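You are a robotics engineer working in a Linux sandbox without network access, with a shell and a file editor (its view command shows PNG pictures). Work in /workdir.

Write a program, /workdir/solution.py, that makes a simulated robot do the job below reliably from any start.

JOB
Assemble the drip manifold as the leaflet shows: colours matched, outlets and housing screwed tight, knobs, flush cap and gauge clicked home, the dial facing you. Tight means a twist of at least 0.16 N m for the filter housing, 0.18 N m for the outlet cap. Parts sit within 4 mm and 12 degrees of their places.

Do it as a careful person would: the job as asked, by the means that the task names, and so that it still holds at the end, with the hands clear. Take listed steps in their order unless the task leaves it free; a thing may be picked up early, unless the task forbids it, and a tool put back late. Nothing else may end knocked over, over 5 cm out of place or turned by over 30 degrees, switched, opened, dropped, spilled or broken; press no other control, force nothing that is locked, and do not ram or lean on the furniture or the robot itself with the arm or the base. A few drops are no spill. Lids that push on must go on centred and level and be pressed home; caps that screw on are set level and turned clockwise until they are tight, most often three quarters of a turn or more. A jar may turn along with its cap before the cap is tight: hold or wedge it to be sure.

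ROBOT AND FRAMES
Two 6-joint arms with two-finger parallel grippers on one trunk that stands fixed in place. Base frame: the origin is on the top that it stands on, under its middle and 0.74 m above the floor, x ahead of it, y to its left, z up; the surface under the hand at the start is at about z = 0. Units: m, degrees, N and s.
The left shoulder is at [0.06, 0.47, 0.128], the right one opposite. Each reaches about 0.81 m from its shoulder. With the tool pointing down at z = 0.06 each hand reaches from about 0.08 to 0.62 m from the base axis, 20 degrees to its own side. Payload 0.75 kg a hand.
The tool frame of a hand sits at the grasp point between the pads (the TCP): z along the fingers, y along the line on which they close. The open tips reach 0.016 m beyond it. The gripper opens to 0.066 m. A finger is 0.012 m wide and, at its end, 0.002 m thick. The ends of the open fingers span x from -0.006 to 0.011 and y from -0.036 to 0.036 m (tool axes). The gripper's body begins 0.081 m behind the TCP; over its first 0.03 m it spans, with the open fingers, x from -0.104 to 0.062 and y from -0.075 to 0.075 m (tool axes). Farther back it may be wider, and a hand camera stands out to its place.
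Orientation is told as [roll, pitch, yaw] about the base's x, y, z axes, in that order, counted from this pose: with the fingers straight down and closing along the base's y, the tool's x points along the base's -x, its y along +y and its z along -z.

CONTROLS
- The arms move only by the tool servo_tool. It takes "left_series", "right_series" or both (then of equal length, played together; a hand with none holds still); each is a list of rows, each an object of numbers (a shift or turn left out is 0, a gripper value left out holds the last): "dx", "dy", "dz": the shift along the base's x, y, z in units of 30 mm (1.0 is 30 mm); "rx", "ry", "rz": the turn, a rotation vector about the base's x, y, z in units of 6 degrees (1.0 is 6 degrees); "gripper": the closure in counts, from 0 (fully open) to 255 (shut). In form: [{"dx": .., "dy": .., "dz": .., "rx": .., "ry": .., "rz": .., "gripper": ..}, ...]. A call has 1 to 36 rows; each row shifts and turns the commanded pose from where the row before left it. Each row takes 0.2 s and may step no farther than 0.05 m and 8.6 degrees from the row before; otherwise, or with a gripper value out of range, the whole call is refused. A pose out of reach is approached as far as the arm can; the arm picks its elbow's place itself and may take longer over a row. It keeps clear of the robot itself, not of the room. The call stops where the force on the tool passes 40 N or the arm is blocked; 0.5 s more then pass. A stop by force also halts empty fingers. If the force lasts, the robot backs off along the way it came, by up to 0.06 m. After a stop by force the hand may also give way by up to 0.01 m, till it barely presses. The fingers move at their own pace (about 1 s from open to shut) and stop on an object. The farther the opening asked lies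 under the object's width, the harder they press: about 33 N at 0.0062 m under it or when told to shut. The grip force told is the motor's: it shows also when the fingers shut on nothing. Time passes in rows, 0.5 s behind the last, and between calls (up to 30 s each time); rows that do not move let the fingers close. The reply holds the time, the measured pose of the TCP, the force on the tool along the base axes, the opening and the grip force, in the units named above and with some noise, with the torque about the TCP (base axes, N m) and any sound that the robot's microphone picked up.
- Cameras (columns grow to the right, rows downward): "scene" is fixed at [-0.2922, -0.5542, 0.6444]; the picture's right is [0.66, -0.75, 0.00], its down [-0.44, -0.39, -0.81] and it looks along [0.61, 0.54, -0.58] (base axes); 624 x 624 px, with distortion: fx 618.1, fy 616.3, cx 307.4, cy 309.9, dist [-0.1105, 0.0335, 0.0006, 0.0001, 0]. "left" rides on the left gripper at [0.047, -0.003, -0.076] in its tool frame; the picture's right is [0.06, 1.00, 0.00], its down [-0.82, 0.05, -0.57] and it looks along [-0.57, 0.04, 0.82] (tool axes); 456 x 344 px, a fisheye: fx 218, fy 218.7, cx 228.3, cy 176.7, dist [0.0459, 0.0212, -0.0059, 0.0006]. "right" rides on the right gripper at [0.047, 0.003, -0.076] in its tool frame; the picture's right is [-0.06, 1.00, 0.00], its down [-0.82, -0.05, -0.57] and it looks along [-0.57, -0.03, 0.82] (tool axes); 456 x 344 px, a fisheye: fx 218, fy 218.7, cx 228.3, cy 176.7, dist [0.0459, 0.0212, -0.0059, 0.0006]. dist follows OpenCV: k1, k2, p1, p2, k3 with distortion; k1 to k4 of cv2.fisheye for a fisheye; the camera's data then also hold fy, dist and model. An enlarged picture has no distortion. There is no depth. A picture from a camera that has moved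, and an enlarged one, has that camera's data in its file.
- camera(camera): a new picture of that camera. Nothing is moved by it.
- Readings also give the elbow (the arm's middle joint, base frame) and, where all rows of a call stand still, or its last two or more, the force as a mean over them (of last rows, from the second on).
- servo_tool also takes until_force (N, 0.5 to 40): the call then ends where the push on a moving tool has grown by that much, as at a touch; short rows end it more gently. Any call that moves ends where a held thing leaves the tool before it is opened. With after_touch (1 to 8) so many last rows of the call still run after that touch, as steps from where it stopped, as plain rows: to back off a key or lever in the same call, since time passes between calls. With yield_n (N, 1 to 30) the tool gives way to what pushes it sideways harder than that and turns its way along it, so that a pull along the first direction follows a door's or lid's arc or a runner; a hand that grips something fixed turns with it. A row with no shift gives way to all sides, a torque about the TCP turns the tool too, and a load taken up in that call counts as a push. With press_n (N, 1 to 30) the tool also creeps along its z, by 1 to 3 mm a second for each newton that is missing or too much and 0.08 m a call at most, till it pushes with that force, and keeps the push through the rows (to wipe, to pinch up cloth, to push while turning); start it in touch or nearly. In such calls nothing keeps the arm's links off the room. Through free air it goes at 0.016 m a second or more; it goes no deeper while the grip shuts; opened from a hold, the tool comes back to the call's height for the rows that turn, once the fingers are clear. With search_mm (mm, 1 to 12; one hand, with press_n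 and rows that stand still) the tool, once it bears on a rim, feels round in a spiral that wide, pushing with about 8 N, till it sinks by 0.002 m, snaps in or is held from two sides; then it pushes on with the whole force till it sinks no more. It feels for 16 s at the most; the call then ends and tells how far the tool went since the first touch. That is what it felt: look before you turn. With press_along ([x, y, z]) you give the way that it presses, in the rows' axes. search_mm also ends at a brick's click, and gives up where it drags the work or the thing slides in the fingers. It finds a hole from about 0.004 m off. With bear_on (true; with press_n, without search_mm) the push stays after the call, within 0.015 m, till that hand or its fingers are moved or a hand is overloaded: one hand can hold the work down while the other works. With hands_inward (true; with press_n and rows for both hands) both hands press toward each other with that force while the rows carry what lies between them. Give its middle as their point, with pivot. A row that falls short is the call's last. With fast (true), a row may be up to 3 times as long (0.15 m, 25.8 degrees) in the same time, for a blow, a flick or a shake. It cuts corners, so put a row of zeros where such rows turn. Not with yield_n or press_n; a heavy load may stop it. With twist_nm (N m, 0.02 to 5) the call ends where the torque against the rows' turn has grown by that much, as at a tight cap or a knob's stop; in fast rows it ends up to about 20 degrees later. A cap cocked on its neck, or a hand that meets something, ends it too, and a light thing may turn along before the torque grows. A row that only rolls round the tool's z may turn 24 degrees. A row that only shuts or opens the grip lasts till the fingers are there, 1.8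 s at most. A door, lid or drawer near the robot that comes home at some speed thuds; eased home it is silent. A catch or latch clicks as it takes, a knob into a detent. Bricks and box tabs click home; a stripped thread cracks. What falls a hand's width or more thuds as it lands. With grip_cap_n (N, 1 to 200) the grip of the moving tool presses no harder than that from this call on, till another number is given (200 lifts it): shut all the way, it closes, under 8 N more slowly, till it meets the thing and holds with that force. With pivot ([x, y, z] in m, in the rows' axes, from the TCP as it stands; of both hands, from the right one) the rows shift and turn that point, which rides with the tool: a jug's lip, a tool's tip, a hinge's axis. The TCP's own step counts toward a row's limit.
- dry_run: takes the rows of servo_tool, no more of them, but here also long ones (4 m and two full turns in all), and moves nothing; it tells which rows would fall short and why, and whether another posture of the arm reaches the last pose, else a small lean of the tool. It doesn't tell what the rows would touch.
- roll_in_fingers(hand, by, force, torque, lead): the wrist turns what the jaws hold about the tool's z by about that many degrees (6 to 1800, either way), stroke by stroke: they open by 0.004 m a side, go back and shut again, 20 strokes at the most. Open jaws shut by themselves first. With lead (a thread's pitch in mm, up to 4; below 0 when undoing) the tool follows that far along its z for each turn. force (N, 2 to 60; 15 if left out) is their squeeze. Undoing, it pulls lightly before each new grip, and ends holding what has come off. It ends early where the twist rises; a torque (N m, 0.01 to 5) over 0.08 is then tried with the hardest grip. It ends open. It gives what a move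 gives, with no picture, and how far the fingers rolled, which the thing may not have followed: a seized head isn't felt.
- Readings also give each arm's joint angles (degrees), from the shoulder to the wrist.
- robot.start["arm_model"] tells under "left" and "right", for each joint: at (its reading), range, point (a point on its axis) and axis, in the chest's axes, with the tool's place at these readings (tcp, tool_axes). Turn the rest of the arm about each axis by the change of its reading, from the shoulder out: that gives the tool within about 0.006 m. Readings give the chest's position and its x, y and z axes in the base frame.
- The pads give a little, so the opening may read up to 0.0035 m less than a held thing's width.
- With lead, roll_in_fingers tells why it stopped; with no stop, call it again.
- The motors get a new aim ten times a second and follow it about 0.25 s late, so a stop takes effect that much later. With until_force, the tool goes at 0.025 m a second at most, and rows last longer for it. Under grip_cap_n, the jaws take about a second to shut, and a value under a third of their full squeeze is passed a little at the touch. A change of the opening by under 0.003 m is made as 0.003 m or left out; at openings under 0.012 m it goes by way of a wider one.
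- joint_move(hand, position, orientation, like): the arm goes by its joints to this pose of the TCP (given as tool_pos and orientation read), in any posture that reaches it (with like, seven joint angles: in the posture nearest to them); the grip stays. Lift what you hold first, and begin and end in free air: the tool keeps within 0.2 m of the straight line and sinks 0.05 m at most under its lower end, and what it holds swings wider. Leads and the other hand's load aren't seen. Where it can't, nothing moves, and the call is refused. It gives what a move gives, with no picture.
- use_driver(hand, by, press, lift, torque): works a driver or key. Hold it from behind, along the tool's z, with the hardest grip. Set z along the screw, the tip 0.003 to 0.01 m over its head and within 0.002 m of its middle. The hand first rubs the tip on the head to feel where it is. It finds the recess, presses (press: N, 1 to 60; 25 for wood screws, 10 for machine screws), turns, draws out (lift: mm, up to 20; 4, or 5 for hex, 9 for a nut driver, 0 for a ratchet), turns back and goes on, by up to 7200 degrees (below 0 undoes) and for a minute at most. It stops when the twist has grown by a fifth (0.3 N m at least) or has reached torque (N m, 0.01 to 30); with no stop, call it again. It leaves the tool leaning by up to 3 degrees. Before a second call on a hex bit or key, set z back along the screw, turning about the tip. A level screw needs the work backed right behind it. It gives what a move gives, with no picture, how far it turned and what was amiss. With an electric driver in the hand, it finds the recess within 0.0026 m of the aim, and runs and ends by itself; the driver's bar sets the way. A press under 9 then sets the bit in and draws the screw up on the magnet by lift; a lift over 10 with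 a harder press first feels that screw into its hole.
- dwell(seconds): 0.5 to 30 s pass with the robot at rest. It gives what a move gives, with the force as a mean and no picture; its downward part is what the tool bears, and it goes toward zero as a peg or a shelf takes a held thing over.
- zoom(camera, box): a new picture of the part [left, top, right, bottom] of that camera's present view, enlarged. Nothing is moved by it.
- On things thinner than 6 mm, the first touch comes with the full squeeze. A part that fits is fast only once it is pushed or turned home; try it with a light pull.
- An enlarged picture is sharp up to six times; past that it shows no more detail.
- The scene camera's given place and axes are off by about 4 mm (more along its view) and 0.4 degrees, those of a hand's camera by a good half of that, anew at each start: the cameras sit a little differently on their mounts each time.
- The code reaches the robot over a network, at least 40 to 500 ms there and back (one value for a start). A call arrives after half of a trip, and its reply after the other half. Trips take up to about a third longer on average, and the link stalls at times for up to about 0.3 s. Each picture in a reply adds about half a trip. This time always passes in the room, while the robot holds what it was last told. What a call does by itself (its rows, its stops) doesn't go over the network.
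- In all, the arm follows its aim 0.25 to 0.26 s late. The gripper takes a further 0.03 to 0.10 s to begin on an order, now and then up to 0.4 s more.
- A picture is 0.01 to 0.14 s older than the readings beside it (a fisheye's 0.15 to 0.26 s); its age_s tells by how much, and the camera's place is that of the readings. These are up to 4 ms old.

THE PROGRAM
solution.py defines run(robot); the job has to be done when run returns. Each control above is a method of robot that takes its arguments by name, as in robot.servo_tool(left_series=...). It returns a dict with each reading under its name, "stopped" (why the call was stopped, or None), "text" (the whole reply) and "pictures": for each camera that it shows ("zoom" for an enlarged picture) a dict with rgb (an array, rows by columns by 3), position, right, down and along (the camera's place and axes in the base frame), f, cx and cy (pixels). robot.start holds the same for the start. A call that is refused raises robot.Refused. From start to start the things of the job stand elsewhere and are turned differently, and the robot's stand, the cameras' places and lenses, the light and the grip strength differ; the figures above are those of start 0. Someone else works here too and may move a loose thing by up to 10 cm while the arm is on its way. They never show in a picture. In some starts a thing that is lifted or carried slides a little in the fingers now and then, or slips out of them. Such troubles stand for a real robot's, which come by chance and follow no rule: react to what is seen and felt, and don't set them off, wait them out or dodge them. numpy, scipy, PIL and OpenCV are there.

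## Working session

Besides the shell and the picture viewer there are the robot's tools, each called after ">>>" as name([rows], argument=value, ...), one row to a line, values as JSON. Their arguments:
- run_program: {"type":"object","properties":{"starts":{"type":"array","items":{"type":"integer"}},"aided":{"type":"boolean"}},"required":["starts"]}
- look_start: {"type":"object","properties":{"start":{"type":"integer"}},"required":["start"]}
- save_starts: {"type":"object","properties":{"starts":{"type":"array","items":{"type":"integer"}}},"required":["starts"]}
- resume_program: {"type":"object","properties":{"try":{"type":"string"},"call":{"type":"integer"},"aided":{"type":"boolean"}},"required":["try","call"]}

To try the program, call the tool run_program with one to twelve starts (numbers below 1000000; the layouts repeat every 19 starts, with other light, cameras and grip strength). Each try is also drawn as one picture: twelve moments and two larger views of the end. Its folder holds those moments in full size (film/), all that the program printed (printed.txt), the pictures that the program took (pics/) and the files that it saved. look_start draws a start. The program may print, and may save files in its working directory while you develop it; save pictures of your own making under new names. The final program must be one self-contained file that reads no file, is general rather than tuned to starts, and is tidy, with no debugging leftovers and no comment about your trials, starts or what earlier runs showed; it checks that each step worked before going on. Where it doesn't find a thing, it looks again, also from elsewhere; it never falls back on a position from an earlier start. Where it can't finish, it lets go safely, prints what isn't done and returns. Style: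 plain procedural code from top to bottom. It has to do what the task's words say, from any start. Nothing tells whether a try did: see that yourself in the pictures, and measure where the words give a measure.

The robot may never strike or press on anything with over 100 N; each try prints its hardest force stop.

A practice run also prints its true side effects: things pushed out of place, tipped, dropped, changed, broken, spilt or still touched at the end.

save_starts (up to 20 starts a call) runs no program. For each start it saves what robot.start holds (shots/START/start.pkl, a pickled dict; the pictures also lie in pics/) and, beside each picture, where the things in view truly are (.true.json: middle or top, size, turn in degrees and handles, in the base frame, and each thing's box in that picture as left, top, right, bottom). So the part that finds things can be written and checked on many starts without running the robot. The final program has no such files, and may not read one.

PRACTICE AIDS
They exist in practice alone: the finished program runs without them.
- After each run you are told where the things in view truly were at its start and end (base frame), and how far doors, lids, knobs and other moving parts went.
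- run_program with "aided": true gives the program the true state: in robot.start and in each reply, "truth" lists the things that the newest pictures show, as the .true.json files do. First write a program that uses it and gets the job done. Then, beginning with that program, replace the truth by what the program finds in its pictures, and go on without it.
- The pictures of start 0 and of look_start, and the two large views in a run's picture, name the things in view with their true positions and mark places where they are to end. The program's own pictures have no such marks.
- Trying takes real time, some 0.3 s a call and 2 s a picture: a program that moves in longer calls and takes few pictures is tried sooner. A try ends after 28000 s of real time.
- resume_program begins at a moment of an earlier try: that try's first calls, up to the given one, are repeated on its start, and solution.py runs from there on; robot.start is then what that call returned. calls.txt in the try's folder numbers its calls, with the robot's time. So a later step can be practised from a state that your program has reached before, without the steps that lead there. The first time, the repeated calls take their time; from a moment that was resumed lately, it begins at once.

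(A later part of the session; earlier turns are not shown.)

```bash
cd /workdir && cat src/s2_vision.py src/s3_shapes.py src/s5_sight.py
```

```text
# ---------------------------------------------------------------- cameras

def project(pic, points):
    """Pixels of points that are given in the camera's frame."""
    points = np.asarray(points, float)
    if pic.get('model') == 'fisheye':
        off_axis = norm(points[..., :2], axis=-1) + 1e-12
        angle = np.arctan2(off_axis, points[..., 2])
        scale = angle * np.polyval([*pic['dist'][::-1], 1], angle ** 2) / off_axis
    else:
        scale = 1 / np.maximum(points[..., 2], 1e-4)
    return points[..., :2] * scale[..., None] * (pic['f'], pic.get('fy', pic['f'])) + (pic['cx'], pic['cy'])


def rays(pic, pixels):
    """Unit rays through pixels, in the camera's frame."""
    flat = (np.asarray(pixels, float) - (pic['cx'], pic['cy'])) / (pic['f'], pic.get('fy', pic['f']))
    if pic.get('model') != 'fisheye':
        return unit(np.concatenate([flat, np.ones_like(flat[..., :1])], -1))
    angle = bent = norm(flat, axis=-1, keepdims=True) + 1e-12
    for _ in range(8):
        angle = bent / np.polyval([*pic['dist'][::-1], 1], angle ** 2)
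    return np.concatenate([flat / bent * np.sin(angle), np.cos(angle)], -1)


def pixels_of(pic, points):
    return project(pic, carry(inv(pic['pose']), points))


def at_height(pic, pixels, z):
    """Where the rays through pixels meet a level plane."""
    eye, along = pic['pose'][:3, 3], rays(pic, pixels) @ pic['pose'][:3, :3].T
    return eye + along * ((z - eye[2]) / np.minimum(along[..., 2:], -1e-3))


def in_view(pic, pixels, margin=4):
    """Which pixels lie in the picture and beside the fingers."""
    height, width = pic['hidden'].shape
    inside = (pixels >= margin).all(-1) & (pixels < (width - margin, height - margin)).all(-1)
    u, v = np.clip(pixels.round().astype(int), 0, (width - 1, height - 1)).T
    return inside & ~pic['hidden'][v, u].T


def softened(pic, stride=1):
    """The picture, blurred for reading it at every so many pixels."""
    if stride not in pic['soft']:
        pic['soft'][stride] = cv2.GaussianBlur(pic['rgb'].astype(np.float32), (0, 0), 0.8 * stride)
    return pic['soft'][stride]


def colours_at(pic, pixels, stride=1):
    u, v = np.moveaxis(pixels.astype(np.float32), -1, 0)
    return cv2.remap(softened(pic, stride), u, v, cv2.INTER_LINEAR, borderMode=cv2.BORDER_REPLICATE)


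def contrast(step, mean):
    """A step of colour as one of brightness and two of hue. Shadows hardly change the hue, so it counts for more."""
    return step / (mean + 20) @ np.array([[1 / 3, 2.1, -1.2], [1 / 3, -2.1, -1.2], [1 / 3, 0, 2.4]], np.float32)


def along_step(found, wanted):
    """How much of a contrast is the wanted one. A slight step of brightness may be reversed by a shadow."""
    parts = found * unit(wanted)
    reversible = (abs(wanted[..., 0]) < 0.5) & (parts[..., 0] < 0)
    return parts.sum(-1) - 1.7 * parts[..., 0] * reversible


# ---------------------------------------------------------------- shapes and their edges

# A solid is the unit cylinder or the unit cube, mapped by its frame. Edges to be matched: t(op), b(ottom), s(ides).
Solid = namedtuple('Solid', 'round frame colour edges')


def rod(colour, radius, z0, z1, edges='', x=0, y=0):
    frame = shifted(x * MM, y * MM, (z0 + z1) / 2 * MM) @ np.diag([radius * MM, radius * MM, (z1 - z0) / 2 * MM, 1])
    return Solid(True, frame, np.array(colour, float), edges)


def box(colour, x0, x1, y0, y1, z0, z1, edges=''):
    low, high = np.array([x0, y0, z0]) * MM, np.array([x1, y1, z1]) * MM
    return Solid(False, shifted(*(low + high) / 2) @ np.diag([*(high - low) / 2, 1]), np.array(colour, float), edges)


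def placed(shape, pose):
    return [solid._replace(frame=pose @ solid.frame) for solid in shape]


def cast(solids, along, up):
    """Depth, shaded colour and number of the solid that each ray from the origin meets."""
    depth, colour, which = np.full(len(along), 9.0), np.zeros((len(along), 3)), np.full(len(along), -1)
    for number, solid in enumerate(solids):
        middle = solid.frame[:3, 3]
        beyond = middle @ middle - (solid.frame[:3, :3] ** 2).sum()
        near = np.flatnonzero(along @ middle > np.sqrt(beyond)) if beyond > 0 else np.arange(len(along))
        if not len(near):
            continue
        back = inv(solid.frame)
        eye, ray = back[:3, 3], along[near] @ back[:3, :3].T + 1e-12
        enter, leave = (-np.sign(ray) - eye) / ray, (np.sign(ray) - eye) / ray
        if solid.round:
            a, b = (ray[:, :2] ** 2).sum(1), ray[:, :2] @ eye[:2]
            square = b * b - a * (eye[:2] @ eye[:2] - 1)
            root = np.sqrt(np.maximum(square, 0))
            enter[:, 0] = enter[:, 1] = np.where(square > 0, (-b - root) / a, 9)
            leave[:, 0] = leave[:, 1] = (root - b) / a
        face, far = enter.argmax(1), enter.max(1)
        hit = (far < leave.min(1)) & (far > 0) & (far < depth[near])
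        near, far, ray, face = near[hit], far[hit], ray[hit], face[hit]
        normal = -np.sign(ray) * np.eye(3)[face]
        if solid.round:
            normal[face < 2, :2] = (eye + ray * far[:, None])[face < 2, :2]
        depth[near], which[near] = far, number
        colour[near] = solid.colour * (0.72 + 0.28 * unit(normal @ back[:3, :3]) @ up)[:, None]
    return depth, colour, which


def outline(solid, per_radian):
    """Points along a solid's edges as seen from the origin, and the edges' directions, on the unit solid."""
    counts = norm(solid.frame[:3, :3], axis=0) * per_radian / max(norm(solid.frame[:3, 3]), 0.05)
    points, tangents, lines = [np.zeros((0, 3))], [np.zeros((0, 3))], []
    for z, name in ((1, 't'), (-1, 'b')):
        if name in solid.edges and solid.round:
            around = np.linspace(0, 2 * np.pi, int(np.clip(6.3 * counts[0], 10, 160)), endpoint=False)
            points.append(np.c_[np.cos(around), np.sin(around), np.full(len(around), z)])
            tangents.append(np.c_[-np.sin(around), np.cos(around), 0 * around])
        elif name in solid.edges:
            lines += [((0, -1, z), 0), ((0, 1, z), 0), ((-1, 0, z), 1), ((1, 0, z), 1)]
    if 's' in solid.edges and solid.round:
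        eye = inv(solid.frame)[:2, 3]
        if norm(eye) > 1.2:
            sides = heading(eye) + np.arccos(1 / norm(eye)) * np.array([-1, 1])
            lines += [((np.cos(side), np.sin(side), 0), 2) for side in sides]
    elif 's' in solid.edges:
        lines += [((x, y, 0), 2) for x in (-1, 1) for y in (-1, 1)]
    for middle, axis in lines:
        count = int(np.clip(2 * counts[axis], 2, 120))
        tangents.append(np.tile(np.eye(3)[axis], (count, 1)))
        points.append(middle + tangents[-1] * ((np.arange(count)[:, None] + 0.5) / count * 2 - 1))
    return np.vstack(points), np.vstack(tangents)


def normals_of(pic, points, tangents):
    along = unit(project(pic, points + 1e-4 * unit(tangents)) - project(pic, points))
    return np.c_[-along[:, 1], along[:, 0]]


def visible_edges(pic, shape, pose, backdrop, spacing=4):
    """The edges that the picture should show: points in the shape's frame, normals in the picture, colour steps."""
    to_camera = inv(pic['pose'])
    solids = placed(shape, to_camera @ pose)
    outlines = [outline(solid, pic['f'] / spacing) for solid in solids]
    owner = np.concatenate([np.full(len(points), number) for number, (points, _) in enumerate(outlines)])
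    points = np.vstack([carry(solid.frame, points) for solid, (points, _) in zip(solids, outlines)])
    tangents = np.vstack([tangents @ solid.frame[:3, :3].T for solid, (_, tangents) in zip(solids, outlines)])
    keep = (points[:, 2] > 0.02) & in_view(pic, project(pic, points))
    points, tangents, owner = points[keep], tangents[keep], owner[keep]
    pixels, normals = project(pic, points), normals_of(pic, points, tangents)
    beside = rays(pic, np.vstack([pixels + normals * off for off in (0.7, -0.7, 2.2, -2.2)]))
    depth, colour, which = cast(solids + placed(backdrop, to_camera), beside, to_camera[:3, 2])
    depth, colour, which = depth.reshape(4, -1), colour.reshape(4, -1, 3), which.reshape(4, -1)
    steps = contrast(colour[0] - colour[1], colour[:2].mean(0))
    keep = (which[:2] == owner).any(0) & (which[:2] == which[2:]).all(0) & (which >= 0).all(0)
    keep &= (depth[:2].min(0) > norm(points, axis=1) * (1 - 14 / pic['f']) - MM) & (norm(steps, axis=1) > 0.12)
    return Record(points=carry(inv(to_camera @ pose), points[keep]), normals=normals[keep], steps=steps[keep])


def seek_edges(pic, pixels, edges, reach):
    """How far along its normal each edge is found, and how clearly."""
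    stride = int(np.ceil(reach / 8))
    offsets = np.arange(-np.ceil(reach / stride) - 2, np.ceil(reach / stride) + 3) * stride
    grid = pixels[:, None] + edges.normals[:, None] * offsets[:, None]
    sideways = edges.normals[:, None, ::-1] * (1.2, -1.2) * stride
    profile = sum(colours_at(pic, grid + side * sideways, stride) for side in (-1, 0, 1)) / 3
    slope = contrast(profile[:, 2:] - profile[:, :-2], profile[:, 1:-1])
    clarity = along_step(slope, edges.steps[:, None])
    rise = clarity * (profile[:, 1:-1].mean(2) + 20)
    clarity = clarity * np.clip(clarity / (norm(slope, axis=2) + 1e-6), 0, 1) ** 2
    peak = (rise[:, 1:-1] >= rise[:, 2:]) & (rise[:, 1:-1] > rise[:, :-2])
    clarity = np.where(peak, np.minimum(clarity[:, 1:-1], 0.6 * norm(edges.steps, axis=1)[:, None]), 0)
    rows, best = np.arange(len(pixels)), (clarity * np.exp(-0.7 * (offsets[2:-2] / reach) ** 2)).argmax(1)
    before, top, after = rise[rows, best], rise[rows, best + 1], rise[rows, best + 2]
    between = np.clip(0.5 * (before - after) / np.minimum(before - 2 * top + after, -1e-6), -0.5, 0.5)
    return offsets[2:-2][best] + between * stride, np.clip((clarity[rows, best] - 0.025) / 0.1, 0, 1)


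def fit_shape(pic, shape, pose, backdrop, doubt, reaches=(8, 6, 4, 3), guess=None):
    """Moves a pose, within its covariance (of a twist in its own frame), until the edges lie on the picture's."""
    twist = np.zeros(6) if guess is None else to_twist(inv(pose) @ guess)
    prior, to_camera = inv(doubt), inv(pic['pose'])
    for turn, reach in enumerate(reaches):
        if turn % 2 == 0:
            edges = visible_edges(pic, shape, pose @ from_twist(twist), backdrop)
        if len(edges.points) < 10:
            return Record(pose=pose, twist=np.zeros(6), doubt=doubt, match=0.0, count=0, middle=np.zeros(3))
        pixels = pixels_of(pic, carry(pose @ from_twist(twist), edges.points))
        offsets, clarity = seek_edges(pic, pixels, edges, reach)
        found = pixels + edges.normals * offsets[:, None]
        for width in reach * np.array([1, 0.6, 0.4, 0.3]):
            frame = to_camera @ pose @ from_twist(twist)
            points = carry(frame, edges.points)
            pixels = project(pic, points)
            miss = ((found - pixels) * edges.normals).sum(1)
            slopes = np.stack([((project(pic, points + 1e-5 * axis) - pixels) * edges.normals).sum(1) / 1e-5
                               for axis in frame[:3, :3].T], 1)
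            slopes = np.c_[slopes, np.cross(edges.points, slopes)]
            weights = clarity / (1 + (miss / width) ** 2) ** 2 / 4
            knowledge = slopes.T @ (slopes * weights[:, None]) + prior
            step = np.linalg.solve(knowledge, slopes.T @ (weights * miss) - prior @ twist)
            twist = to_twist(from_twist(twist) @ from_twist(step))
    matched = (clarity > 0.05) & (abs(miss) < max(1.5, 0.4 * reach))
    DEV.overlay(pic, pixels, matched)  #D
    return Record(pose=pose @ from_twist(twist), twist=twist, doubt=inv(knowledge), match=matched.mean(),
                           count=int(matched.sum()), middle=edges.points.mean(0))


def best_shift(pic, shape, pose, backdrop, reach, stride=2):
    """The shift in the picture, up to reach pixels, at which a shape's edges match best, and how well they do."""
    edges = visible_edges(pic, shape, pose, backdrop, 2 * stride)
    if len(edges.points) < 10:
        return np.zeros(2), 0.0
    image = softened(pic, stride)
    slopes = np.dstack([contrast(cv2.Sobel(image, -1, *order), image) for order in ((1, 0), (0, 1))]) * (stride / 4)
    count = int(reach / stride)
    span = count * stride
    slopes = np.pad(slopes, ((span, span), (span, span), (0, 0)))
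    pixels = pixels_of(pic, carry(pose, edges.points)).round().astype(int)
    some = np.linspace(0, len(pixels) - 1, min(len(pixels), 250)).astype(int)
    score = 0
    for (u, v), normal, step in zip(pixels[some], edges.normals[some], edges.steps[some]):
        window = slopes[v:v + 2 * span + 1:stride, u:u + 2 * span + 1:stride]
        rise = along_step(window[..., :3] * normal[0] + window[..., 3:] * normal[1], step)
        score = score + np.clip(rise, 0, 0.25) * (rise ** 2 / (np.einsum('ijk,ijk->ij', window, window) + 1e-9)) ** 2
    row, column = np.unravel_index(score.argmax(), score.shape)
    return (np.array([column, row]) - count) * stride, score.max() / len(some)


def find_shape(pic, shape, pose, backdrop, doubt):
    """Fits a shape, after a search for it that is as wide as its covariance calls for."""
    points = visible_edges(pic, shape, pose, backdrop).points
    guess, reaches = pose, (6, 4, 3, 3)
    if len(points) >= 10:
        lever = np.c_[np.eye(3), np.cross(np.eye(3), points.mean(0)).T]
        distance = norm(carry(pose, points.mean(0)) - pic['pose'][:3, 3])
        blur = np.sqrt(np.trace(lever @ doubt @ lever.T) / 2) * pic['f'] / distance
        if blur > 2.5:
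            shift, _ = best_shift(pic, shape, pose, backdrop, min(4 * blur, 90), 2 if blur < 14 else 3)
            pixel = pixels_of(pic, carry(pose, points)).mean(0)
            guess = pic['pose'] @ aligning(rays(pic, pixel), rays(pic, pixel + shift)) @ inv(pic['pose']) @ pose
            reaches = (12, 8, 6, 5, 4, 3)
    return fit_shape(pic, shape, pose, backdrop, doubt, reaches, guess)


def spread(shifts, turns, frame=np.eye(4)):
    """A twist's covariance, from standard deviations (mm, degrees) along the axes of a frame and about them."""
    lever = np.kron(np.eye(2), frame[:3, :3])
    lever[:3, 3:] = np.cross(frame[:3, 3], frame[:3, :3].T).T
    lever = lever * np.r_[np.broadcast_to(shifts, 3) * MM, np.broadcast_to(turns, 3) * DEG]
    return lever @ lever.T


# ---------------------------------------------------------------- the things

GREY, BLACK, HOLE, WHITE = (100, 103, 108), (30, 32, 34), (11, 11, 13), (163, 166, 166)
BRASS, WOOD, CLEAR, STEEL = (155, 125, 38), (165, 127, 84), (126, 147, 160), (140, 140, 143)
BOARD, TABLE, MIRROR = (138, 134, 112), (116, 140, 119), (100, 120, 103)
COLOURS = {'green': (48, 100, 62), 'orange': (165, 92, 37), 'blue': (37, 73, 128), 'red': (130, 33, 39)}
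GROUND = [box(TABLE, -2000, 2000, -2000, 2000, -10, 0)]

# The manifold's frame lies on the table under the first outlet: x away from the robot, y to its left.
LINES = (0, -64, -128, -192)
VALVE_X, LABEL_X, RAIL_X, PORT_Y, FILTER_Y, BOARD_TOP = -45.2, -70, 43, 60, 124, 18.2


def manifold_shape(labels):
    shape = [box(BOARD, -82, 58, -240, 184, 0, BOARD_TOP), box(BLACK, 33.2, 52.5, -220, 28, 18, 42.3, 'ts')]
    pipe = [rod(GREY, 16.5, -215, 170), rod(GREY, 19, -236, -215), rod(BRASS, 18, 170, 196, 'tbs')]
    shape += placed(pipe, shifted(z=37.5 * MM) @ turned(x=-np.pi / 2))
    for y, label in zip(LINES, labels):
        shape += [box(COLOURS[label], LABEL_X - 8.5, LABEL_X + 8.5, y - 24, y + 24, 18, BOARD_TOP + 0.05, 't'),
                  rod(GREY, 16, 37, 63, y=y), rod((120, 123, 130), 13.35, 63, 78, 't', y=y),
                  rod((45, 46, 50), 8.4, 78, 78.05, 't', y=y), box(GREY, VALVE_X, 0, y - 7, y + 7, 24, 40),
                  rod(GREY, 11, 18, 47, 't', VALVE_X, y), rod(BRASS, 3.3, 47, 56, 'tbs', VALVE_X, y),
                  box(HOLE, RAIL_X - 2.6, RAIL_X + 2.6, y - 7.4, y + 7.4, 42.3, 42.35, 't')]
    shape += [rod(GREY, 11.7, 37, 70.7, y=PORT_Y), rod((45, 95, 170), 10, 70.7, 72.2, 't', y=PORT_Y),
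              rod(BLACK, 6.4, 72.2, 72.25, 't', y=PORT_Y), rod(BLACK, 24, 18, 62.4, 'ts', y=FILTER_Y),
              rod(BLACK, 19, 62.4, 74.2, 'ts', y=FILTER_Y), rod(HOLE, 13.45, 74.2, 74.25, 't', y=FILTER_Y)]
    return shape + [box(BLACK, -24, 24, y - 5, y + 5, 18, 40.5) for y in (88, -32, -160)]


RACK_SLOTS = (-69, -23, 23, 69)


def part_shape(kind, colour=None):
    """A part as it stands in the manifold, with the origin at its lower end."""
    tint = COLOURS.get(colour)
    if kind == 'knob':
        return [rod(WHITE, 12.4, 0, 14, 'tbs'), rod(WHITE, 11.7, 14, 15, 't')]
    if kind == 'insert':
        return [rod(tint, 7.7, 0, 16, 'bs'), rod(tint, 12.5, 16, 25, 'tbs')]
    if kind == 'cap':
        return [rod(BLACK, 18, 0, 23, 'tbs'), rod(BLACK, 3.5, 23, 42, 'ts')]
    if kind == 'screen':
        return [rod(WHITE, 12.6, 0, 7.5, 'tbs'), rod(GREY, 12.3, 7.5, 50.5, 's'), rod(WHITE, 12.6, 50.5, 58, 'tbs'),
                rod(BLACK, 8.5, 58, 58.05, 't')]
    if kind == 'housing':
        return [rod(BLACK, 26.7, 0, 17, 'tbs'), rod(CLEAR, 22.5, 17, 59.5, 'ts'), rod(CLEAR, 4, 59.5, 68, 'ts')]
    if kind == 'flush cap':
        return [rod(BRASS, 11, 0, 15, 'tbs')]
    if kind == 'gauge':
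        case = [rod(WHITE, 22, -10.2, -10, 'b'), rod(MIRROR, 22, -10, 10), rod(STEEL, 22, 10, 10.2, 't')]
        stem = [rod(BRASS, 5.8, 0, 15, 'bs'), rod(BRASS, 10, 15, 25, 'bs')]
        return stem + placed(case, shifted(z=45 * MM) @ turned(y=np.pi / 2))
    if kind == 'stand':
        return [box(WOOD, -28, 28, -28, 28, 0, 18, 't'), rod(BLACK, 6.6, 18, 18.05, 't')]
    if kind == 'rack':
        return [box(WOOD, -93, 93, -25, 25, 0, 28, 't')]
    return [box(tint, -2, 2, -7, 7, 0, 69, 'bs'), box(tint, -2, 2, -22, 22, 69, 102, 'tbs')]


# ---------------------------------------------------------------- looking

# A finger as the hulls of its blade and its knuckle: z, half its width, and its inner and outer face (mm).
FINGER = [[(17, 6.8, -0.7, 3.5), (-40, 19.5, 1, 24), (-62, 19.5, 3, 24)],
          [(-34, 15, 4, 33), (-40, 21, 4, 35), (-52, 22, 4, 35), (-90, 16, 4, 38)]]


def finger_hulls(opening):
    return [np.array([(x * width, side * (opening / 2 / MM + face), z) for z, width, *faces in hull
                      for face in faces for x in (-1, 1)]) * MM for hull in FINGER for side in (-1, 1)]


def place_picture(job, arm, pic):
    """Gives a picture its camera's best known pose and marks what the fingers hide."""
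    mount = true_mount(arm, job.errors)
    pic['tool'] = true_tool(arm, pic['reading'], job.errors)
    pic['pose'] = pic['tool'] @ mount
    hidden = np.zeros(pic['rgb'].shape[:2], np.uint8)
    for hull in finger_hulls(pic['opening']):
        points = carry(inv(mount), np.vstack([(hull[:, None] * share + hull * (1 - share)).reshape(-1, 3)
                                              for share in (0.25, 0.5)]))
        corners = np.clip(project(pic, points[points[:, 2] > 0.004]), -3000, 3000).astype(np.int32)
        cv2.fillConvexPoly(hidden, cv2.convexHull(corners), 1)
    if pic.get('model') == 'fisheye':
        rows, columns = np.indices(hidden.shape)
        hidden[np.hypot(columns - pic['cx'], rows - pic['cy']) > 0.545 * hidden.shape[1]] = 1
    pic['hidden'] = cv2.dilate(hidden, np.ones((5, 5), np.uint8)) > 0


def take_picture(job, arm, middle=None, radius=None):
    """The hand camera's whole view, or an enlarged part that holds a ball."""
    if middle is None:
        pic = dict(job.robot.camera(camera=arm.hand)['pictures'][arm.hand])
    else:
        seen = carry(inv(tool_pose(job, arm) @ true_mount(arm, job.errors)), middle)
        half = np.clip(arm.lens['f'] * np.arctan(radius / norm(seen)), 38, 170)
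        centre = np.clip(project(arm.lens, seen), half, np.array(arm.lens['size']) - half)
        pic = dict(job.robot.zoom(camera=arm.hand, box=np.r_[centre - half, centre + half].tolist())['pictures']['zoom'])
        pic.update(cx=pic['cx'] - 0.5, cy=pic['cy'] - 0.5)
    pic.update(reading=camera_reading(pic) @ inv(arm.mount), opening=job.reply[arm.hand + '_opening'], soft={})
    place_picture(job, arm, pic)
    return pic


def surroundings(job, but=None):
    """The solids of everything known, except the manifold and one thing."""
    solids = list(GROUND)
    for thing in job.things:
        if thing is not but:
            solids += placed(thing.shape, pose_of(job, thing))
    return solids


def backdrop_for(job, thing):
    return surroundings(job, thing) + placed(job.manifold, true_board(job.errors))


def pose_of(job, thing):
    """Things that are held, or that sit in something, ride with what carries them."""
    if thing is job.board:
        return true_board(job.errors)
    if thing.arm:
        return tool_pose(job, thing.arm) @ thing.pose
    return pose_of(job, thing.base) @ thing.pose if thing.base else thing.pose


def sight_board(job, arm, pic):
    """Corrects the filter by the manifold's edges in a picture. Tells whether they were found."""
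    def seen(errors):
        return inv(true_tool(arm, pic['reading'], errors) @ true_mount(arm, errors)) @ true_board(errors)

    back = inv(seen(job.errors))
    slopes = np.array([to_twist(back @ seen(job.errors + step)) for step in np.eye(len(job.errors)) * 1e-6]).T / 1e-6
    doubt = slopes @ job.doubt @ slopes.T
    fit = find_shape(pic, job.manifold, true_board(job.errors), surroundings(job), doubt)
    surprise = np.sqrt(fit.twist @ inv(doubt) @ fit.twist)
    DEV.log('board', arm.hand, 'match', fit.match, fit.count, 'surprise', surprise, 'move', (carry(fit.pose, fit.middle) - carry(true_board(job.errors), fit.middle)) / MM, fit.twist[3:] / DEG)  #D
    if fit.match < 0.5 or fit.count < 45 or surprise > 9:
        return False
    gain = job.doubt @ slopes.T @ inv(doubt)
    for _ in range(3):
        job.errors = job.errors + gain @ to_twist(inv(pic['pose'] @ seen(job.errors)) @ fit.pose)
    job.doubt = job.doubt - gain @ (doubt - fit.doubt) @ gain.T
    passing = slice(arm.errors + 15, arm.errors + 21)
    job.doubt[passing, passing] += np.diag(ARM_DOUBT[15:] ** 2) / 10
    place_picture(job, arm, pic)
    return True
```

```bash
cd /workdir && cat src/s6_find.py src/sa_survey.py
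```

```text
# ---------------------------------------------------------------- finding things

PALETTE = dict(COLOURS, table=TABLE, board=BOARD, wood=WOOD, brass=BRASS, white=WHITE, clear=CLEAR)
SORTS = list(PALETTE) + ['black', 'unseen']


def chroma(colours):
    logs = np.log(np.asarray(colours, np.float32) + 8)
    return logs[..., ::2] - logs[..., 1:2]


def sorts_of(colours):
    """The number, in SORTS, of each colour."""
    sorts = ((chroma(colours)[..., None, :] - chroma(list(PALETTE.values()))) ** 2).sum(-1).argmin(-1)
    return np.where(np.max(colours, -1) < 58, SORTS.index('black'), sorts)


def over_table(points):
    return (abs(points[..., 1]) < 0.56) & (points[..., 0] > -0.08) & (points[..., 0] < 0.68)


def sort_pixels(arm, pic):
    """Sorts a picture's pixels by colour. The table's colour makes up for the light and the camera's cast."""
    if 'sorts' not in pic:
        pixels = np.argwhere(~pic['hidden'][::6, ::6])[:, ::-1] * 6
        colours = softened(pic)[pixels[:, 1], pixels[:, 0]][over_table(at_height(pic, pixels, 0))]
        tones = chroma(colours)
        greenish = (norm(tones - chroma(TABLE / arm.gain), axis=1) < 0.15) & (colours[:, 1] > 60)
        if greenish.sum() > 200:
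            arm.gain = TABLE / np.median(colours[greenish], axis=0)
        pic['sorts'] = np.where(pic['hidden'], SORTS.index('unseen'), sorts_of(softened(pic) * arm.gain))
    return pic['sorts']


def vivid(arm, pic):
    """For each of the four colours, the pixels of its hue, even where white print thins it."""
    sort_pixels(arm, pic)
    tones, hues = chroma(softened(pic) * arm.gain), unit(chroma(list(COLOURS.values())))
    return (unit(tones) @ hues.T > 0.92) & ((norm(tones, axis=2) > 0.3) & ~pic['hidden'])[..., None]


AKIN = np.eye(len(SORTS))
for one, other in (('white', 'clear'), ('white', 'board'), ('brass', 'wood'), ('orange', 'wood'), ('blue', 'clear'),
                   ('green', 'black'), ('blue', 'black'), ('red', 'black'), ('clear', 'white'), ('wood', 'board'),
                   ('red', 'wood'), ('red', 'orange'), ('wood', 'orange'), ('wood', 'brass'), ('table', 'white')):
    AKIN[SORTS.index(one), SORTS.index(other)] = 0.6
CUBE = np.array([(x, y, z) for x in (-1, 1) for y in (-1, 1) for z in (-1, 1)])


def likeness(pic, shape, pose):
    """How well the sorted pixels agree with a shape at a pose, and how much of the shape is in view."""
    solids = placed(shape, inv(pic['pose']) @ pose)
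    corners = np.vstack([carry(solid.frame, CUBE) for solid in solids])
    if corners[:, 2].min() < 0.01:
        return 0.0, 0.0
    corners = np.clip(project(pic, corners), -200, 650)
    low, size = corners.min(0), np.ptp(corners, axis=0) + 1
    low, size = low - 0.12 * size.min(), size + 0.24 * size.min()
    pixels = low + size * np.indices((30, 30)).reshape(2, -1).T / 29
    seen = in_view(pic, pixels, 0)
    if seen.sum() < 50:
        return 0.0, 0.0
    which = cast(solids, rays(pic, pixels), np.zeros(3))[2]
    inside = which[seen] >= 0
    if inside.sum() < 10:
        return 0.0, 0.0
    u, v = np.minimum(pixels[seen].round().astype(int), np.array(pic['sorts'].shape[::-1]) - 1).T
    found, wanted = pic['sorts'][v, u], sorts_of([solid.colour for solid in shape])
    agreeing = AKIN[wanted[which[seen]], found][inside].sum()
    stray = (found[~inside, None] == wanted[wanted != SORTS.index('table')]).any(1).sum()
    return agreeing / (inside.sum() + stray), inside.sum() / (which >= 0).sum()


def resting(shape, pose):
    """The pose, raised or lowered until the shape just touches the table."""
    lows = [solid.frame[2, 3] - abs(solid.frame[2, 2]) - (norm if solid.round else np.sum)(abs(solid.frame[2, :2]))
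            for solid in placed(shape, pose)]
    return shifted(z=-min(lows)) @ pose


# For each kind of thing: the colours that it is sought by, and the tilts in which it can rest, the usual one first.
KINDS = {'knob': (['white'], (0, 90)), 'insert': (list(COLOURS), (0, 75, 180)), 'cap': (['black'], (0, 90)),
         'screen': (['white', 'clear'], (0, 90)), 'housing': (['clear', 'white'], (96, 0)),
         'flush cap': (['brass'], (0, 90)), 'gauge': (['brass', 'white'], (-90,)), 'marker': (list(COLOURS), (90,)),
         'stand': (['wood'], (0,)), 'rack': (['wood'], (0,))}
ROUND = ('knob', 'insert', 'cap', 'screen', 'housing', 'flush cap')


def new_thing(kind, colour, pose, base=None):
    """A thing's pose is told from the arm that holds it, else from the base that it sits in, else from the robot."""
    return Record(kind=kind, colour=colour, shape=part_shape(kind, colour), pose=pose, arm=None, base=base, trust=1.0)


def is_loose(thing):
    return not (thing.arm or thing.base)


def is_upright(pose):
    return pose[2, 2] > 0.9


def is_on_end(thing):
    return thing.kind in ROUND and abs(thing.pose[2, 2]) > 0.9


def middle_of(job, thing):
    points = shape_points(thing.shape)
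    return carry(pose_of(job, thing), (points.min(0) + points.max(0)) / 2)


def guesses_for(pic, sort, pixel, area):
    """Things, in each way that they can rest, whose parts of that colour would show as this patch."""
    for kind, (sought_by, tilts) in KINDS.items():
        if sort not in sought_by:
            continue
        colour = sort if sort in COLOURS else None
        shape = part_shape(kind, colour)
        own = [solid for solid in shape if AKIN[sorts_of(solid.colour), SORTS.index(sort)]]
        sizes = np.array([np.sort(norm(solid.frame[:3, :3], axis=0))[1:].prod() * 4 for solid in own])
        middle = np.average([solid.frame[:3, 3] for solid in own], axis=0, weights=sizes)
        for tilt in tilts:
            yaws = range(0, 180, 20) if sort == 'wood' else [0] if tilt in (0, 180) else range(0, 360, 30)
            poses = [resting(shape, turned(z=yaw * DEG) @ turned(y=tilt * DEG)) for yaw in yaws]
            spot = at_height(pic, pixel, carry(poses[0], middle)[2])
            if 0.12 < area * (norm(spot - pic['pose'][:3, 3]) / pic['f']) ** 2 / sizes.sum() < 2.6:
                poses = [shifted(*spot - carry(pose, middle)) @ pose for pose in poses]
                yield new_thing(kind, colour, max(poses, key=lambda pose: likeness(pic, shape, pose)[0]))


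def climb(job, pics, thing, sizes=(1, 0.5, 0.25)):
    """Slides and turns a thing on the table, in ever smaller steps, while its likeness in some pictures grows."""
    def score(pose):
        return sum(likeness(pic, thing.shape, pose)[0] for pic in pics)

    best, steps = score(thing.pose), np.vstack([np.eye(3), -np.eye(3)])
    for size in sizes:
        for x, y, yaw in (steps[steps[:, 2] == 0] if is_on_end(thing) else steps) * size * (4 * MM, 4 * MM, 10 * DEG):
            move = shifted(x, y) @ turned_about(shifted(*middle_of(job, thing)), yaw)
            for _ in range(4):
                value = score(move @ thing.pose)
                if value <= best:
                    break
                best, thing.pose = value, move @ thing.pose
    return best


def blot_out(pic, solids, margin):
    """Marks as unseen what some solids cover."""
    grid = np.indices(pic['sorts'].shape)[::-1, 1::3, 1::3]
    if 'rays' not in pic:
        pic['rays'] = rays(pic, grid.reshape(2, -1).T)
    covered = cast(placed(solids, inv(pic['pose'])), pic['rays'], np.zeros(3))[2] >= 0
    covered = cv2.resize(covered.reshape(grid.shape[1:]).astype(np.uint8), pic['sorts'].shape[::-1])
    pic['hidden'] = pic['hidden'] | (cv2.dilate(covered, np.ones((2 * margin + 1,) * 2, np.uint8)) > 0)


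def bare_table(job, arm, pic):
    """A picture's sorted pixels, with everything marked as unseen that can't be a loose thing."""
    pic = dict(pic, sorts=sort_pixels(arm, pic))
    pixels = np.moveaxis(np.indices(pic['sorts'].shape)[::-1], 0, -1)
    pic['hidden'] = cv2.dilate(pic['hidden'].astype(np.uint8), np.ones((13, 13), np.uint8)) > 0
    pic['hidden'] |= ~over_table(at_height(pic, pixels, 0.01))
    seated = [solid for thing in job.things if not is_loose(thing) for solid in placed(thing.shape, pose_of(job, thing))]
    blot_out(pic, placed(job.manifold, true_board(job.errors)) + job.fixtures + seated, 4)
    return pic


def candidates_in(job, pic, sorts=('wood', 'brass', 'black', 'white', 'clear', *COLOURS)):
    """Things that the coloured patches of a picture may be."""
    found = []
    for sort in sorts:
        mask = ((pic['sorts'] == SORTS.index(sort)) & ~pic['hidden']).astype(np.uint8)
        _, _, stats, centres = cv2.connectedComponentsWithStats(cv2.morphologyEx(mask, cv2.MORPH_OPEN, np.ones((3, 3))))
        for area, centre in zip(stats[1:, cv2.CC_STAT_AREA], centres[1:]):
            guesses = [(likeness(pic, guess.shape, guess.pose)[0], guess) for guess in guesses_for(pic, sort, centre, area)]
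            found += [guess for value, guess in sorted(guesses, key=lambda pair: -pair[0])[:4] if value > 0.25]
    for guess in found:
        climb(job, [pic], guess)
    return found


def trust_in(job, pic, thing):
    """A thing's likeness, weighed by how closely and fully it is seen, by its size and by how usual its tilt is."""
    value, seen = likeness(pic, thing.shape, thing.pose)
    grain = norm(middle_of(job, thing) - pic['pose'][:3, 3]) / pic['f'] / MM
    usual = abs(thing.pose[2, 2] - np.cos(KINDS[thing.kind][1][0] * DEG)) < 0.3
    size = norm(np.ptp(shape_points(thing.shape), axis=0))
    if value < 0.45 or seen < 0.6:
        return 0.0
    return value + 0.12 * usual + 0.15 * np.log(size / 0.035) - 0.4 * (1 - seen) - 0.15 * max(grain - 0.5, 0)


def overlap(one, other):
    """Whether two loose things would have to be in the same space."""
    solids = placed(one.shape, one.pose), placed(other.shape, other.pose)
    cores = [np.vstack([carry(solid.frame, 0.4 * CUBE) for solid in own]) for own in solids]
    return clearance(cores[0], solids[1]) < 0 or clearance(cores[1], solids[0]) < 0


def scan(job, arm, pic):
    """Brings the list of loose things up to date with a picture."""
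    pic = bare_table(job, arm, pic)
    doubted = []
    for thing in [thing for thing in job.things if is_loose(thing)]:
        if likeness(pic, thing.shape, thing.pose)[1] > 0.6:
            again = new_thing(thing.kind, thing.colour, thing.pose)
            if climb(job, [pic], again) > 0.6 and thing.trust > max(0.7, trust_in(job, pic, again) - 0.1):
                blot_out(pic, placed(again.shape, again.pose), 2)
            else:
                doubted.append((thing, again))
    found, accepted = candidates_in(job, pic) + [again for _, again in doubted], []
    while found:
        for guess in found:
            guess.trust = trust_in(job, pic, guess)
        found = sorted([guess for guess in found if guess.trust > 0.4], key=lambda guess: guess.trust)
        if found:
            accepted.append(found.pop())
            blot_out(pic, placed(accepted[-1].shape, accepted[-1].pose), 2)
            found = [guess for guess in found if not overlap(guess, accepted[-1])]
    for thing, again in doubted:
        value, seen = likeness(pic, again.shape, again.pose)
        if value < 0.25 and seen > 0.6 and thing.kind not in ('stand', 'rack'):
            DEV.log('gone', thing.kind, thing.pose[:3, 3])  #D
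            job.things.remove(thing)
    for guess in accepted:
        take_in(job, guess)


def take_in(job, guess):
    """Adds a finding to the known things, unless a better one stands against it."""
    rivals = [thing for thing in job.things if is_loose(thing) and overlap(thing, guess)]
    if any(thing.trust > guess.trust for thing in rivals):
        return
    same = [thing for thing in rivals if (thing.kind, thing.colour) == (guess.kind, guess.colour)][:1]
    job.things = [thing for thing in job.things if thing not in rivals or thing in same]
    if same:
        unturned = is_on_end(guess) and guess.pose[:3, 2] @ same[0].pose[:3, 2] > 0.9
        same[0].pose = moved_to(same[0].pose, guess.pose[:3, 3]) if unturned else guess.pose
        same[0].trust = guess.trust
    else:
        job.things.append(guess)


def refine(job, pic, thing, shift=3.0):
    """Lays a resting thing's edges on the picture's. Tells how well they match."""
    pose = pose_of(job, thing)
    level = inv(pose) @ shifted(*middle_of(job, thing))
    doubt = spread((shift, shift, 1.5), (0.7, 0.7, 0.01 if is_on_end(thing) else 6), level)
    fit = find_shape(pic, thing.shape, pose, backdrop_for(job, thing), doubt)
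    DEV.keep(pic)  #D
    if fit.match > 0.3:
        thing.pose = thing.pose @ from_twist(fit.twist)
    return fit.match
# ---------------------------------------------------------------- getting to know the table

# Views for the left hand, mirrored for the right: x, y, z (m), yaw and lean (degrees).
BOARD_VIEWS = [(0.33, 0.03, 0.22, 0, 0), (0.38, 0.12, 0.19, -90, 0), (0.32, 0.1, 0.18, -45, 25), (0.36, 0.1, 0.19, 50, 0)]
SPARE_VIEWS = [(0.38, 0.08, 0.2, 0, 0), (0.28, 0.05, 0.22, -20, 10), (0.36, 0.2, 0.22, -30, 0)]
TABLE_VIEWS = [(0.5, 0.35, 0.2, 0, 0), (0.35, 0.35, 0.2, 0, -5), (0.25, 0.3, 0.2, 0, -15), (0.26, 0.09, 0.2, 0, -5),
               (0.15, 0.17, 0.21, -10, -24)]


def view_from(job, arm, x, y, z, yaw, lean):
    make_way(job, arm)
    travel(job, arm, within_reach(arm, pointing((x, y * arm.side, z), yaw * arm.side * DEG, lean * DEG)), 0.066)
    pic = take_picture(job, arm)
    DEV.case(job, arm, pic, 'view')  #D
    return pic


def find_labels(job, arm, pic):
    """Finds the manifold roughly, by its row of four coloured labels, and reads their colours."""
    masks = np.dstack([vivid(arm, pic), sort_pixels(arm, pic) == SORTS.index('board')]).astype(np.float32)
    cell, best = 0.004, (0, None, None)
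    grid = np.moveaxis(np.mgrid[0.15:0.6:cell, -0.5:0.45:cell, BOARD_TOP * MM:1:1], 0, -1)[:, :, 0]
    for yaw in np.arange(-24, 25, 2) * DEG:
        u, v = np.moveaxis(pixels_of(pic, carry(turned(z=yaw), grid)).astype(np.float32), -1, 0)
        shares = np.array([cv2.blur(cv2.remap(mask, u, v, cv2.INTER_NEAREST), (13, 5)) for mask in masks.transpose(2, 0, 1)])
        labels = np.array([np.roll(shares[:-1], round(-y * MM / cell), 2) for y in LINES])
        beside = sum(np.roll(shares[-1], round(-y * MM / cell), 1) for y in (PORT_Y, FILTER_Y))
        score = np.sqrt(labels.max(0).clip(0)).sum(0) + np.sqrt(labels.max(1).clip(0)).sum(0) + beside
        row, column = np.unravel_index(score.argmax(), score.shape)
        if score[row, column] > best[0]:
            origin = carry(turned(z=yaw), grid[row, column] - (LABEL_X * MM, 0, 0))
            best = score[row, column], np.r_[origin[:2], yaw], labels[:, :, row, column]
    _, pose, shares = best
    DEV.log('labels', pose, shares.max(1), shares.argmax(1))  #D
    if pose is None or shares.max(1).min() < 0.15 or len(set(shares.argmax(1))) < len(LINES):
        return False
    job.labels = [list(COLOURS)[number] for number in shares.argmax(1)]
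    job.manifold = manifold_shape(job.labels)
    job.errors[:3] = pose
    job.doubt[:3], job.doubt[:, :3] = 0, 0
    job.doubt[:3, :3] = np.diag([0.02, 0.02, 4 * DEG]) ** 2
    return True


def find_leaflet(job, views):
    """The leaflet behind the manifold: the leaning sheet that best covers the white pixels and none of the table's."""
    eyes, along, white = [], [], []
    for arm, pic in views:
        pixels = np.indices(pic['hidden'].shape)[::-1, ::5, ::5].reshape(2, -1).T
        sorts, spots = sort_pixels(arm, pic)[pixels[:, 1], pixels[:, 0]], at_height(pic, pixels, 0)
        telling = (sorts == SORTS.index('white')) & (abs(spots[:, 1]) < 0.5) & (spots[:, 0] < 0.8)
        telling = (telling | (sorts == SORTS.index('table'))) & (spots[:, 0] > job.errors[0] + 0.075)
        along.append(spots[telling] - pic['pose'][:3, 3])
        eyes.append(np.tile(pic['pose'][:3, 3], (telling.sum(), 1)))
        white.append(sorts[telling] == SORTS.index('white'))
    eyes, along, white = np.vstack(eyes), np.vstack(along), np.concatenate(white)

    def sheet(values):
        x, y, yaw, tilt = values * (0.01, 0.01, DEG, 3 * DEG)
        return true_board(job.errors) @ shifted(0.12 + x, y - 0.05) @ turned(z=yaw) @ turned(y=30 * DEG + tilt)

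    def misfit(values):
        back = inv(sheet(values))
        eye, ray = carry(back, eyes), along @ back[:3, :3].T
        hit = eye - ray * (eye[:, :1] / np.maximum(ray[:, :1], 1e-6))
        inside = np.minimum(0.213 - abs(hit[:, 1]), 0.15 - abs(hit[:, 2] - 0.15))
        return np.tanh(inside / 0.003) @ np.where(white, -1, 1) + values @ values

    pose = sheet(minimize(misfit, np.zeros(4), method='Powell', options={'xtol': 0.02}).x)
    DEV.log('leaflet', pose[:3, 3], np.arccos(pose[2, 2]) / DEG)  #D
    prop = placed([box(WHITE, 50, 250, -220, 220, 0, 60)], shifted(*pose[:3, 3]) @ turned(z=heading(pose[:, 0])))
    return placed([box(WHITE, -3, 5, -220, 220, 0, 300)], pose) + prop


def find_rack(job, views):
    """The markers' rack: the long wooden block that best agrees with all pictures. Its x points away from the robot."""
    pics = [bare_table(job, arm, pic) for arm, pic in views]
    racks = [guess for pic in pics for guess in candidates_in(job, pic, ['wood']) if guess.kind == 'rack']
    if not racks:
        return None
    rack = max(racks, key=lambda guess: sum(np.prod(likeness(pic, guess.shape, guess.pose)) for pic in pics))
    pics = [pic for pic in pics if likeness(pic, rack.shape, rack.pose)[1] > 0.3]
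    rack.trust = 1 + climb(job, pics, rack, (3, 2, 1, 0.5, 0.25)) / max(len(pics), 1)
    rack.pose = rack.pose @ turned(z=np.pi * (rack.pose[0, 0] < 0))
    return rack


def find_markers(job, rack):
    """Looks at the markers' faces from the robot's side, for their colours and their exact places."""
    arm = min(job.arms, key=lambda arm: norm(arm.shoulder - rack.pose[:3, 3]))
    markers = [new_thing('marker', 'red', shifted(x * MM, 0, 5 * MM), rack) for x in RACK_SLOTS]
    job.things += markers
    for back, height in ((0.06, 0.2), (0.1, 0.19), (0.02, 0.22)):
        make_way(job, arm)
        travel(job, arm, within_reach(arm, rack.pose @ pointing((-back, 0, height), 0, 10 * DEG)), 0.066)
        pic = take_picture(job, arm)
        climb(job, [bare_table(job, arm, pic)], rack, (2, 1, 0.5))
        pic = take_picture(job, arm, carry(rack.pose, (0, 0, 0.06)), 0.11)
        refine(job, pic, rack, 4)
        pixels = np.argwhere(~pic['hidden'][::2, ::2])[:, ::-1] * 2
        flags = [placed(marker.shape, inv(pic['pose']) @ pose_of(job, marker))[1] for marker in markers]
        which, hues = cast(flags, rays(pic, pixels), np.zeros(3))[2], vivid(arm, pic)[pixels[:, 1], pixels[:, 0]]
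        shares = np.array([hues[which == slot].sum(0) / max((which == slot).sum(), 100) for slot in range(len(markers))])
        DEV.log('markers', shares.max(1), shares.argmax(1))  #D
        if shares.max(1).min() > 0.3 and len(set(shares.argmax(1))) == len(markers):
            for marker, number in zip(markers, shares.argmax(1)):
                marker.colour = list(COLOURS)[number]
                marker.shape = part_shape('marker', marker.colour)
            for marker in markers:
                refine(job, pic, marker)
                DEV.log('marker', marker.colour, to_twist(marker.pose) / np.r_[[MM] * 3, [DEG] * 3])  #D
            DEV.show(pic, 'markers'); DEV.case(job, arm, pic, 'markers')  #D
            return
    raise Trouble('the markers in the rack could not be told apart')


def survey(job):
    """Calibrates both arms on the manifold and finds everything that is on the table."""
    views = []
    for arm in job.arms:
        sightings = 0
        for view in BOARD_VIEWS + SPARE_VIEWS:
            views.append((arm, view_from(job, arm, *view)))
            if job.labels or find_labels(job, *views[-1]):
                sightings += sight_board(job, *views[-1])
            if sightings == len(BOARD_VIEWS):
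                break
        if sightings < 2:
            raise Trouble('the manifold was not found')
        views += [(arm, view_from(job, arm, *view)) for view in TABLE_VIEWS]
    for arm, pic in views:
        place_picture(job, arm, pic)
    job.fixtures = own_parts(job) + find_leaflet(job, views)
    rack = find_rack(job, views)
    if not rack:
        raise Trouble('the rack with the markers was not found')
    job.things.append(rack)
    find_markers(job, rack)
    for arm, pic in views:
        scan(job, arm, pic)
    DEV.things(job)  #D


def own_parts(job):
    """The robot's post and the feet of its arms."""
    post = [rod(GREY, 54, 0, 50), rod(BLACK, 44, 50, 125)]
    post += placed([rod(BLACK, 26, 0, 400)], shifted(z=0.1) @ turned(y=-20 * DEG))
    return post + [solid for arm in job.arms
                   for solid in placed([rod(BLACK, 110, 0, 25), rod(BLACK, 75, 25, 170)], shifted(*arm.shoulder[:2]))]


def new_job(robot):
    robot = Rec(robot)  #D
    start = robot.start
    return Record(robot=robot, reply=start, heard='', arms=[new_arm(start, hand) for hand in HANDS],
                           errors=np.zeros(45), doubt=np.diag(np.r_[1, 1, 1, ARM_DOUBT, ARM_DOUBT] ** 2),
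                           labels=None, manifold=None, board=Record(), things=[], fixtures=[])
```

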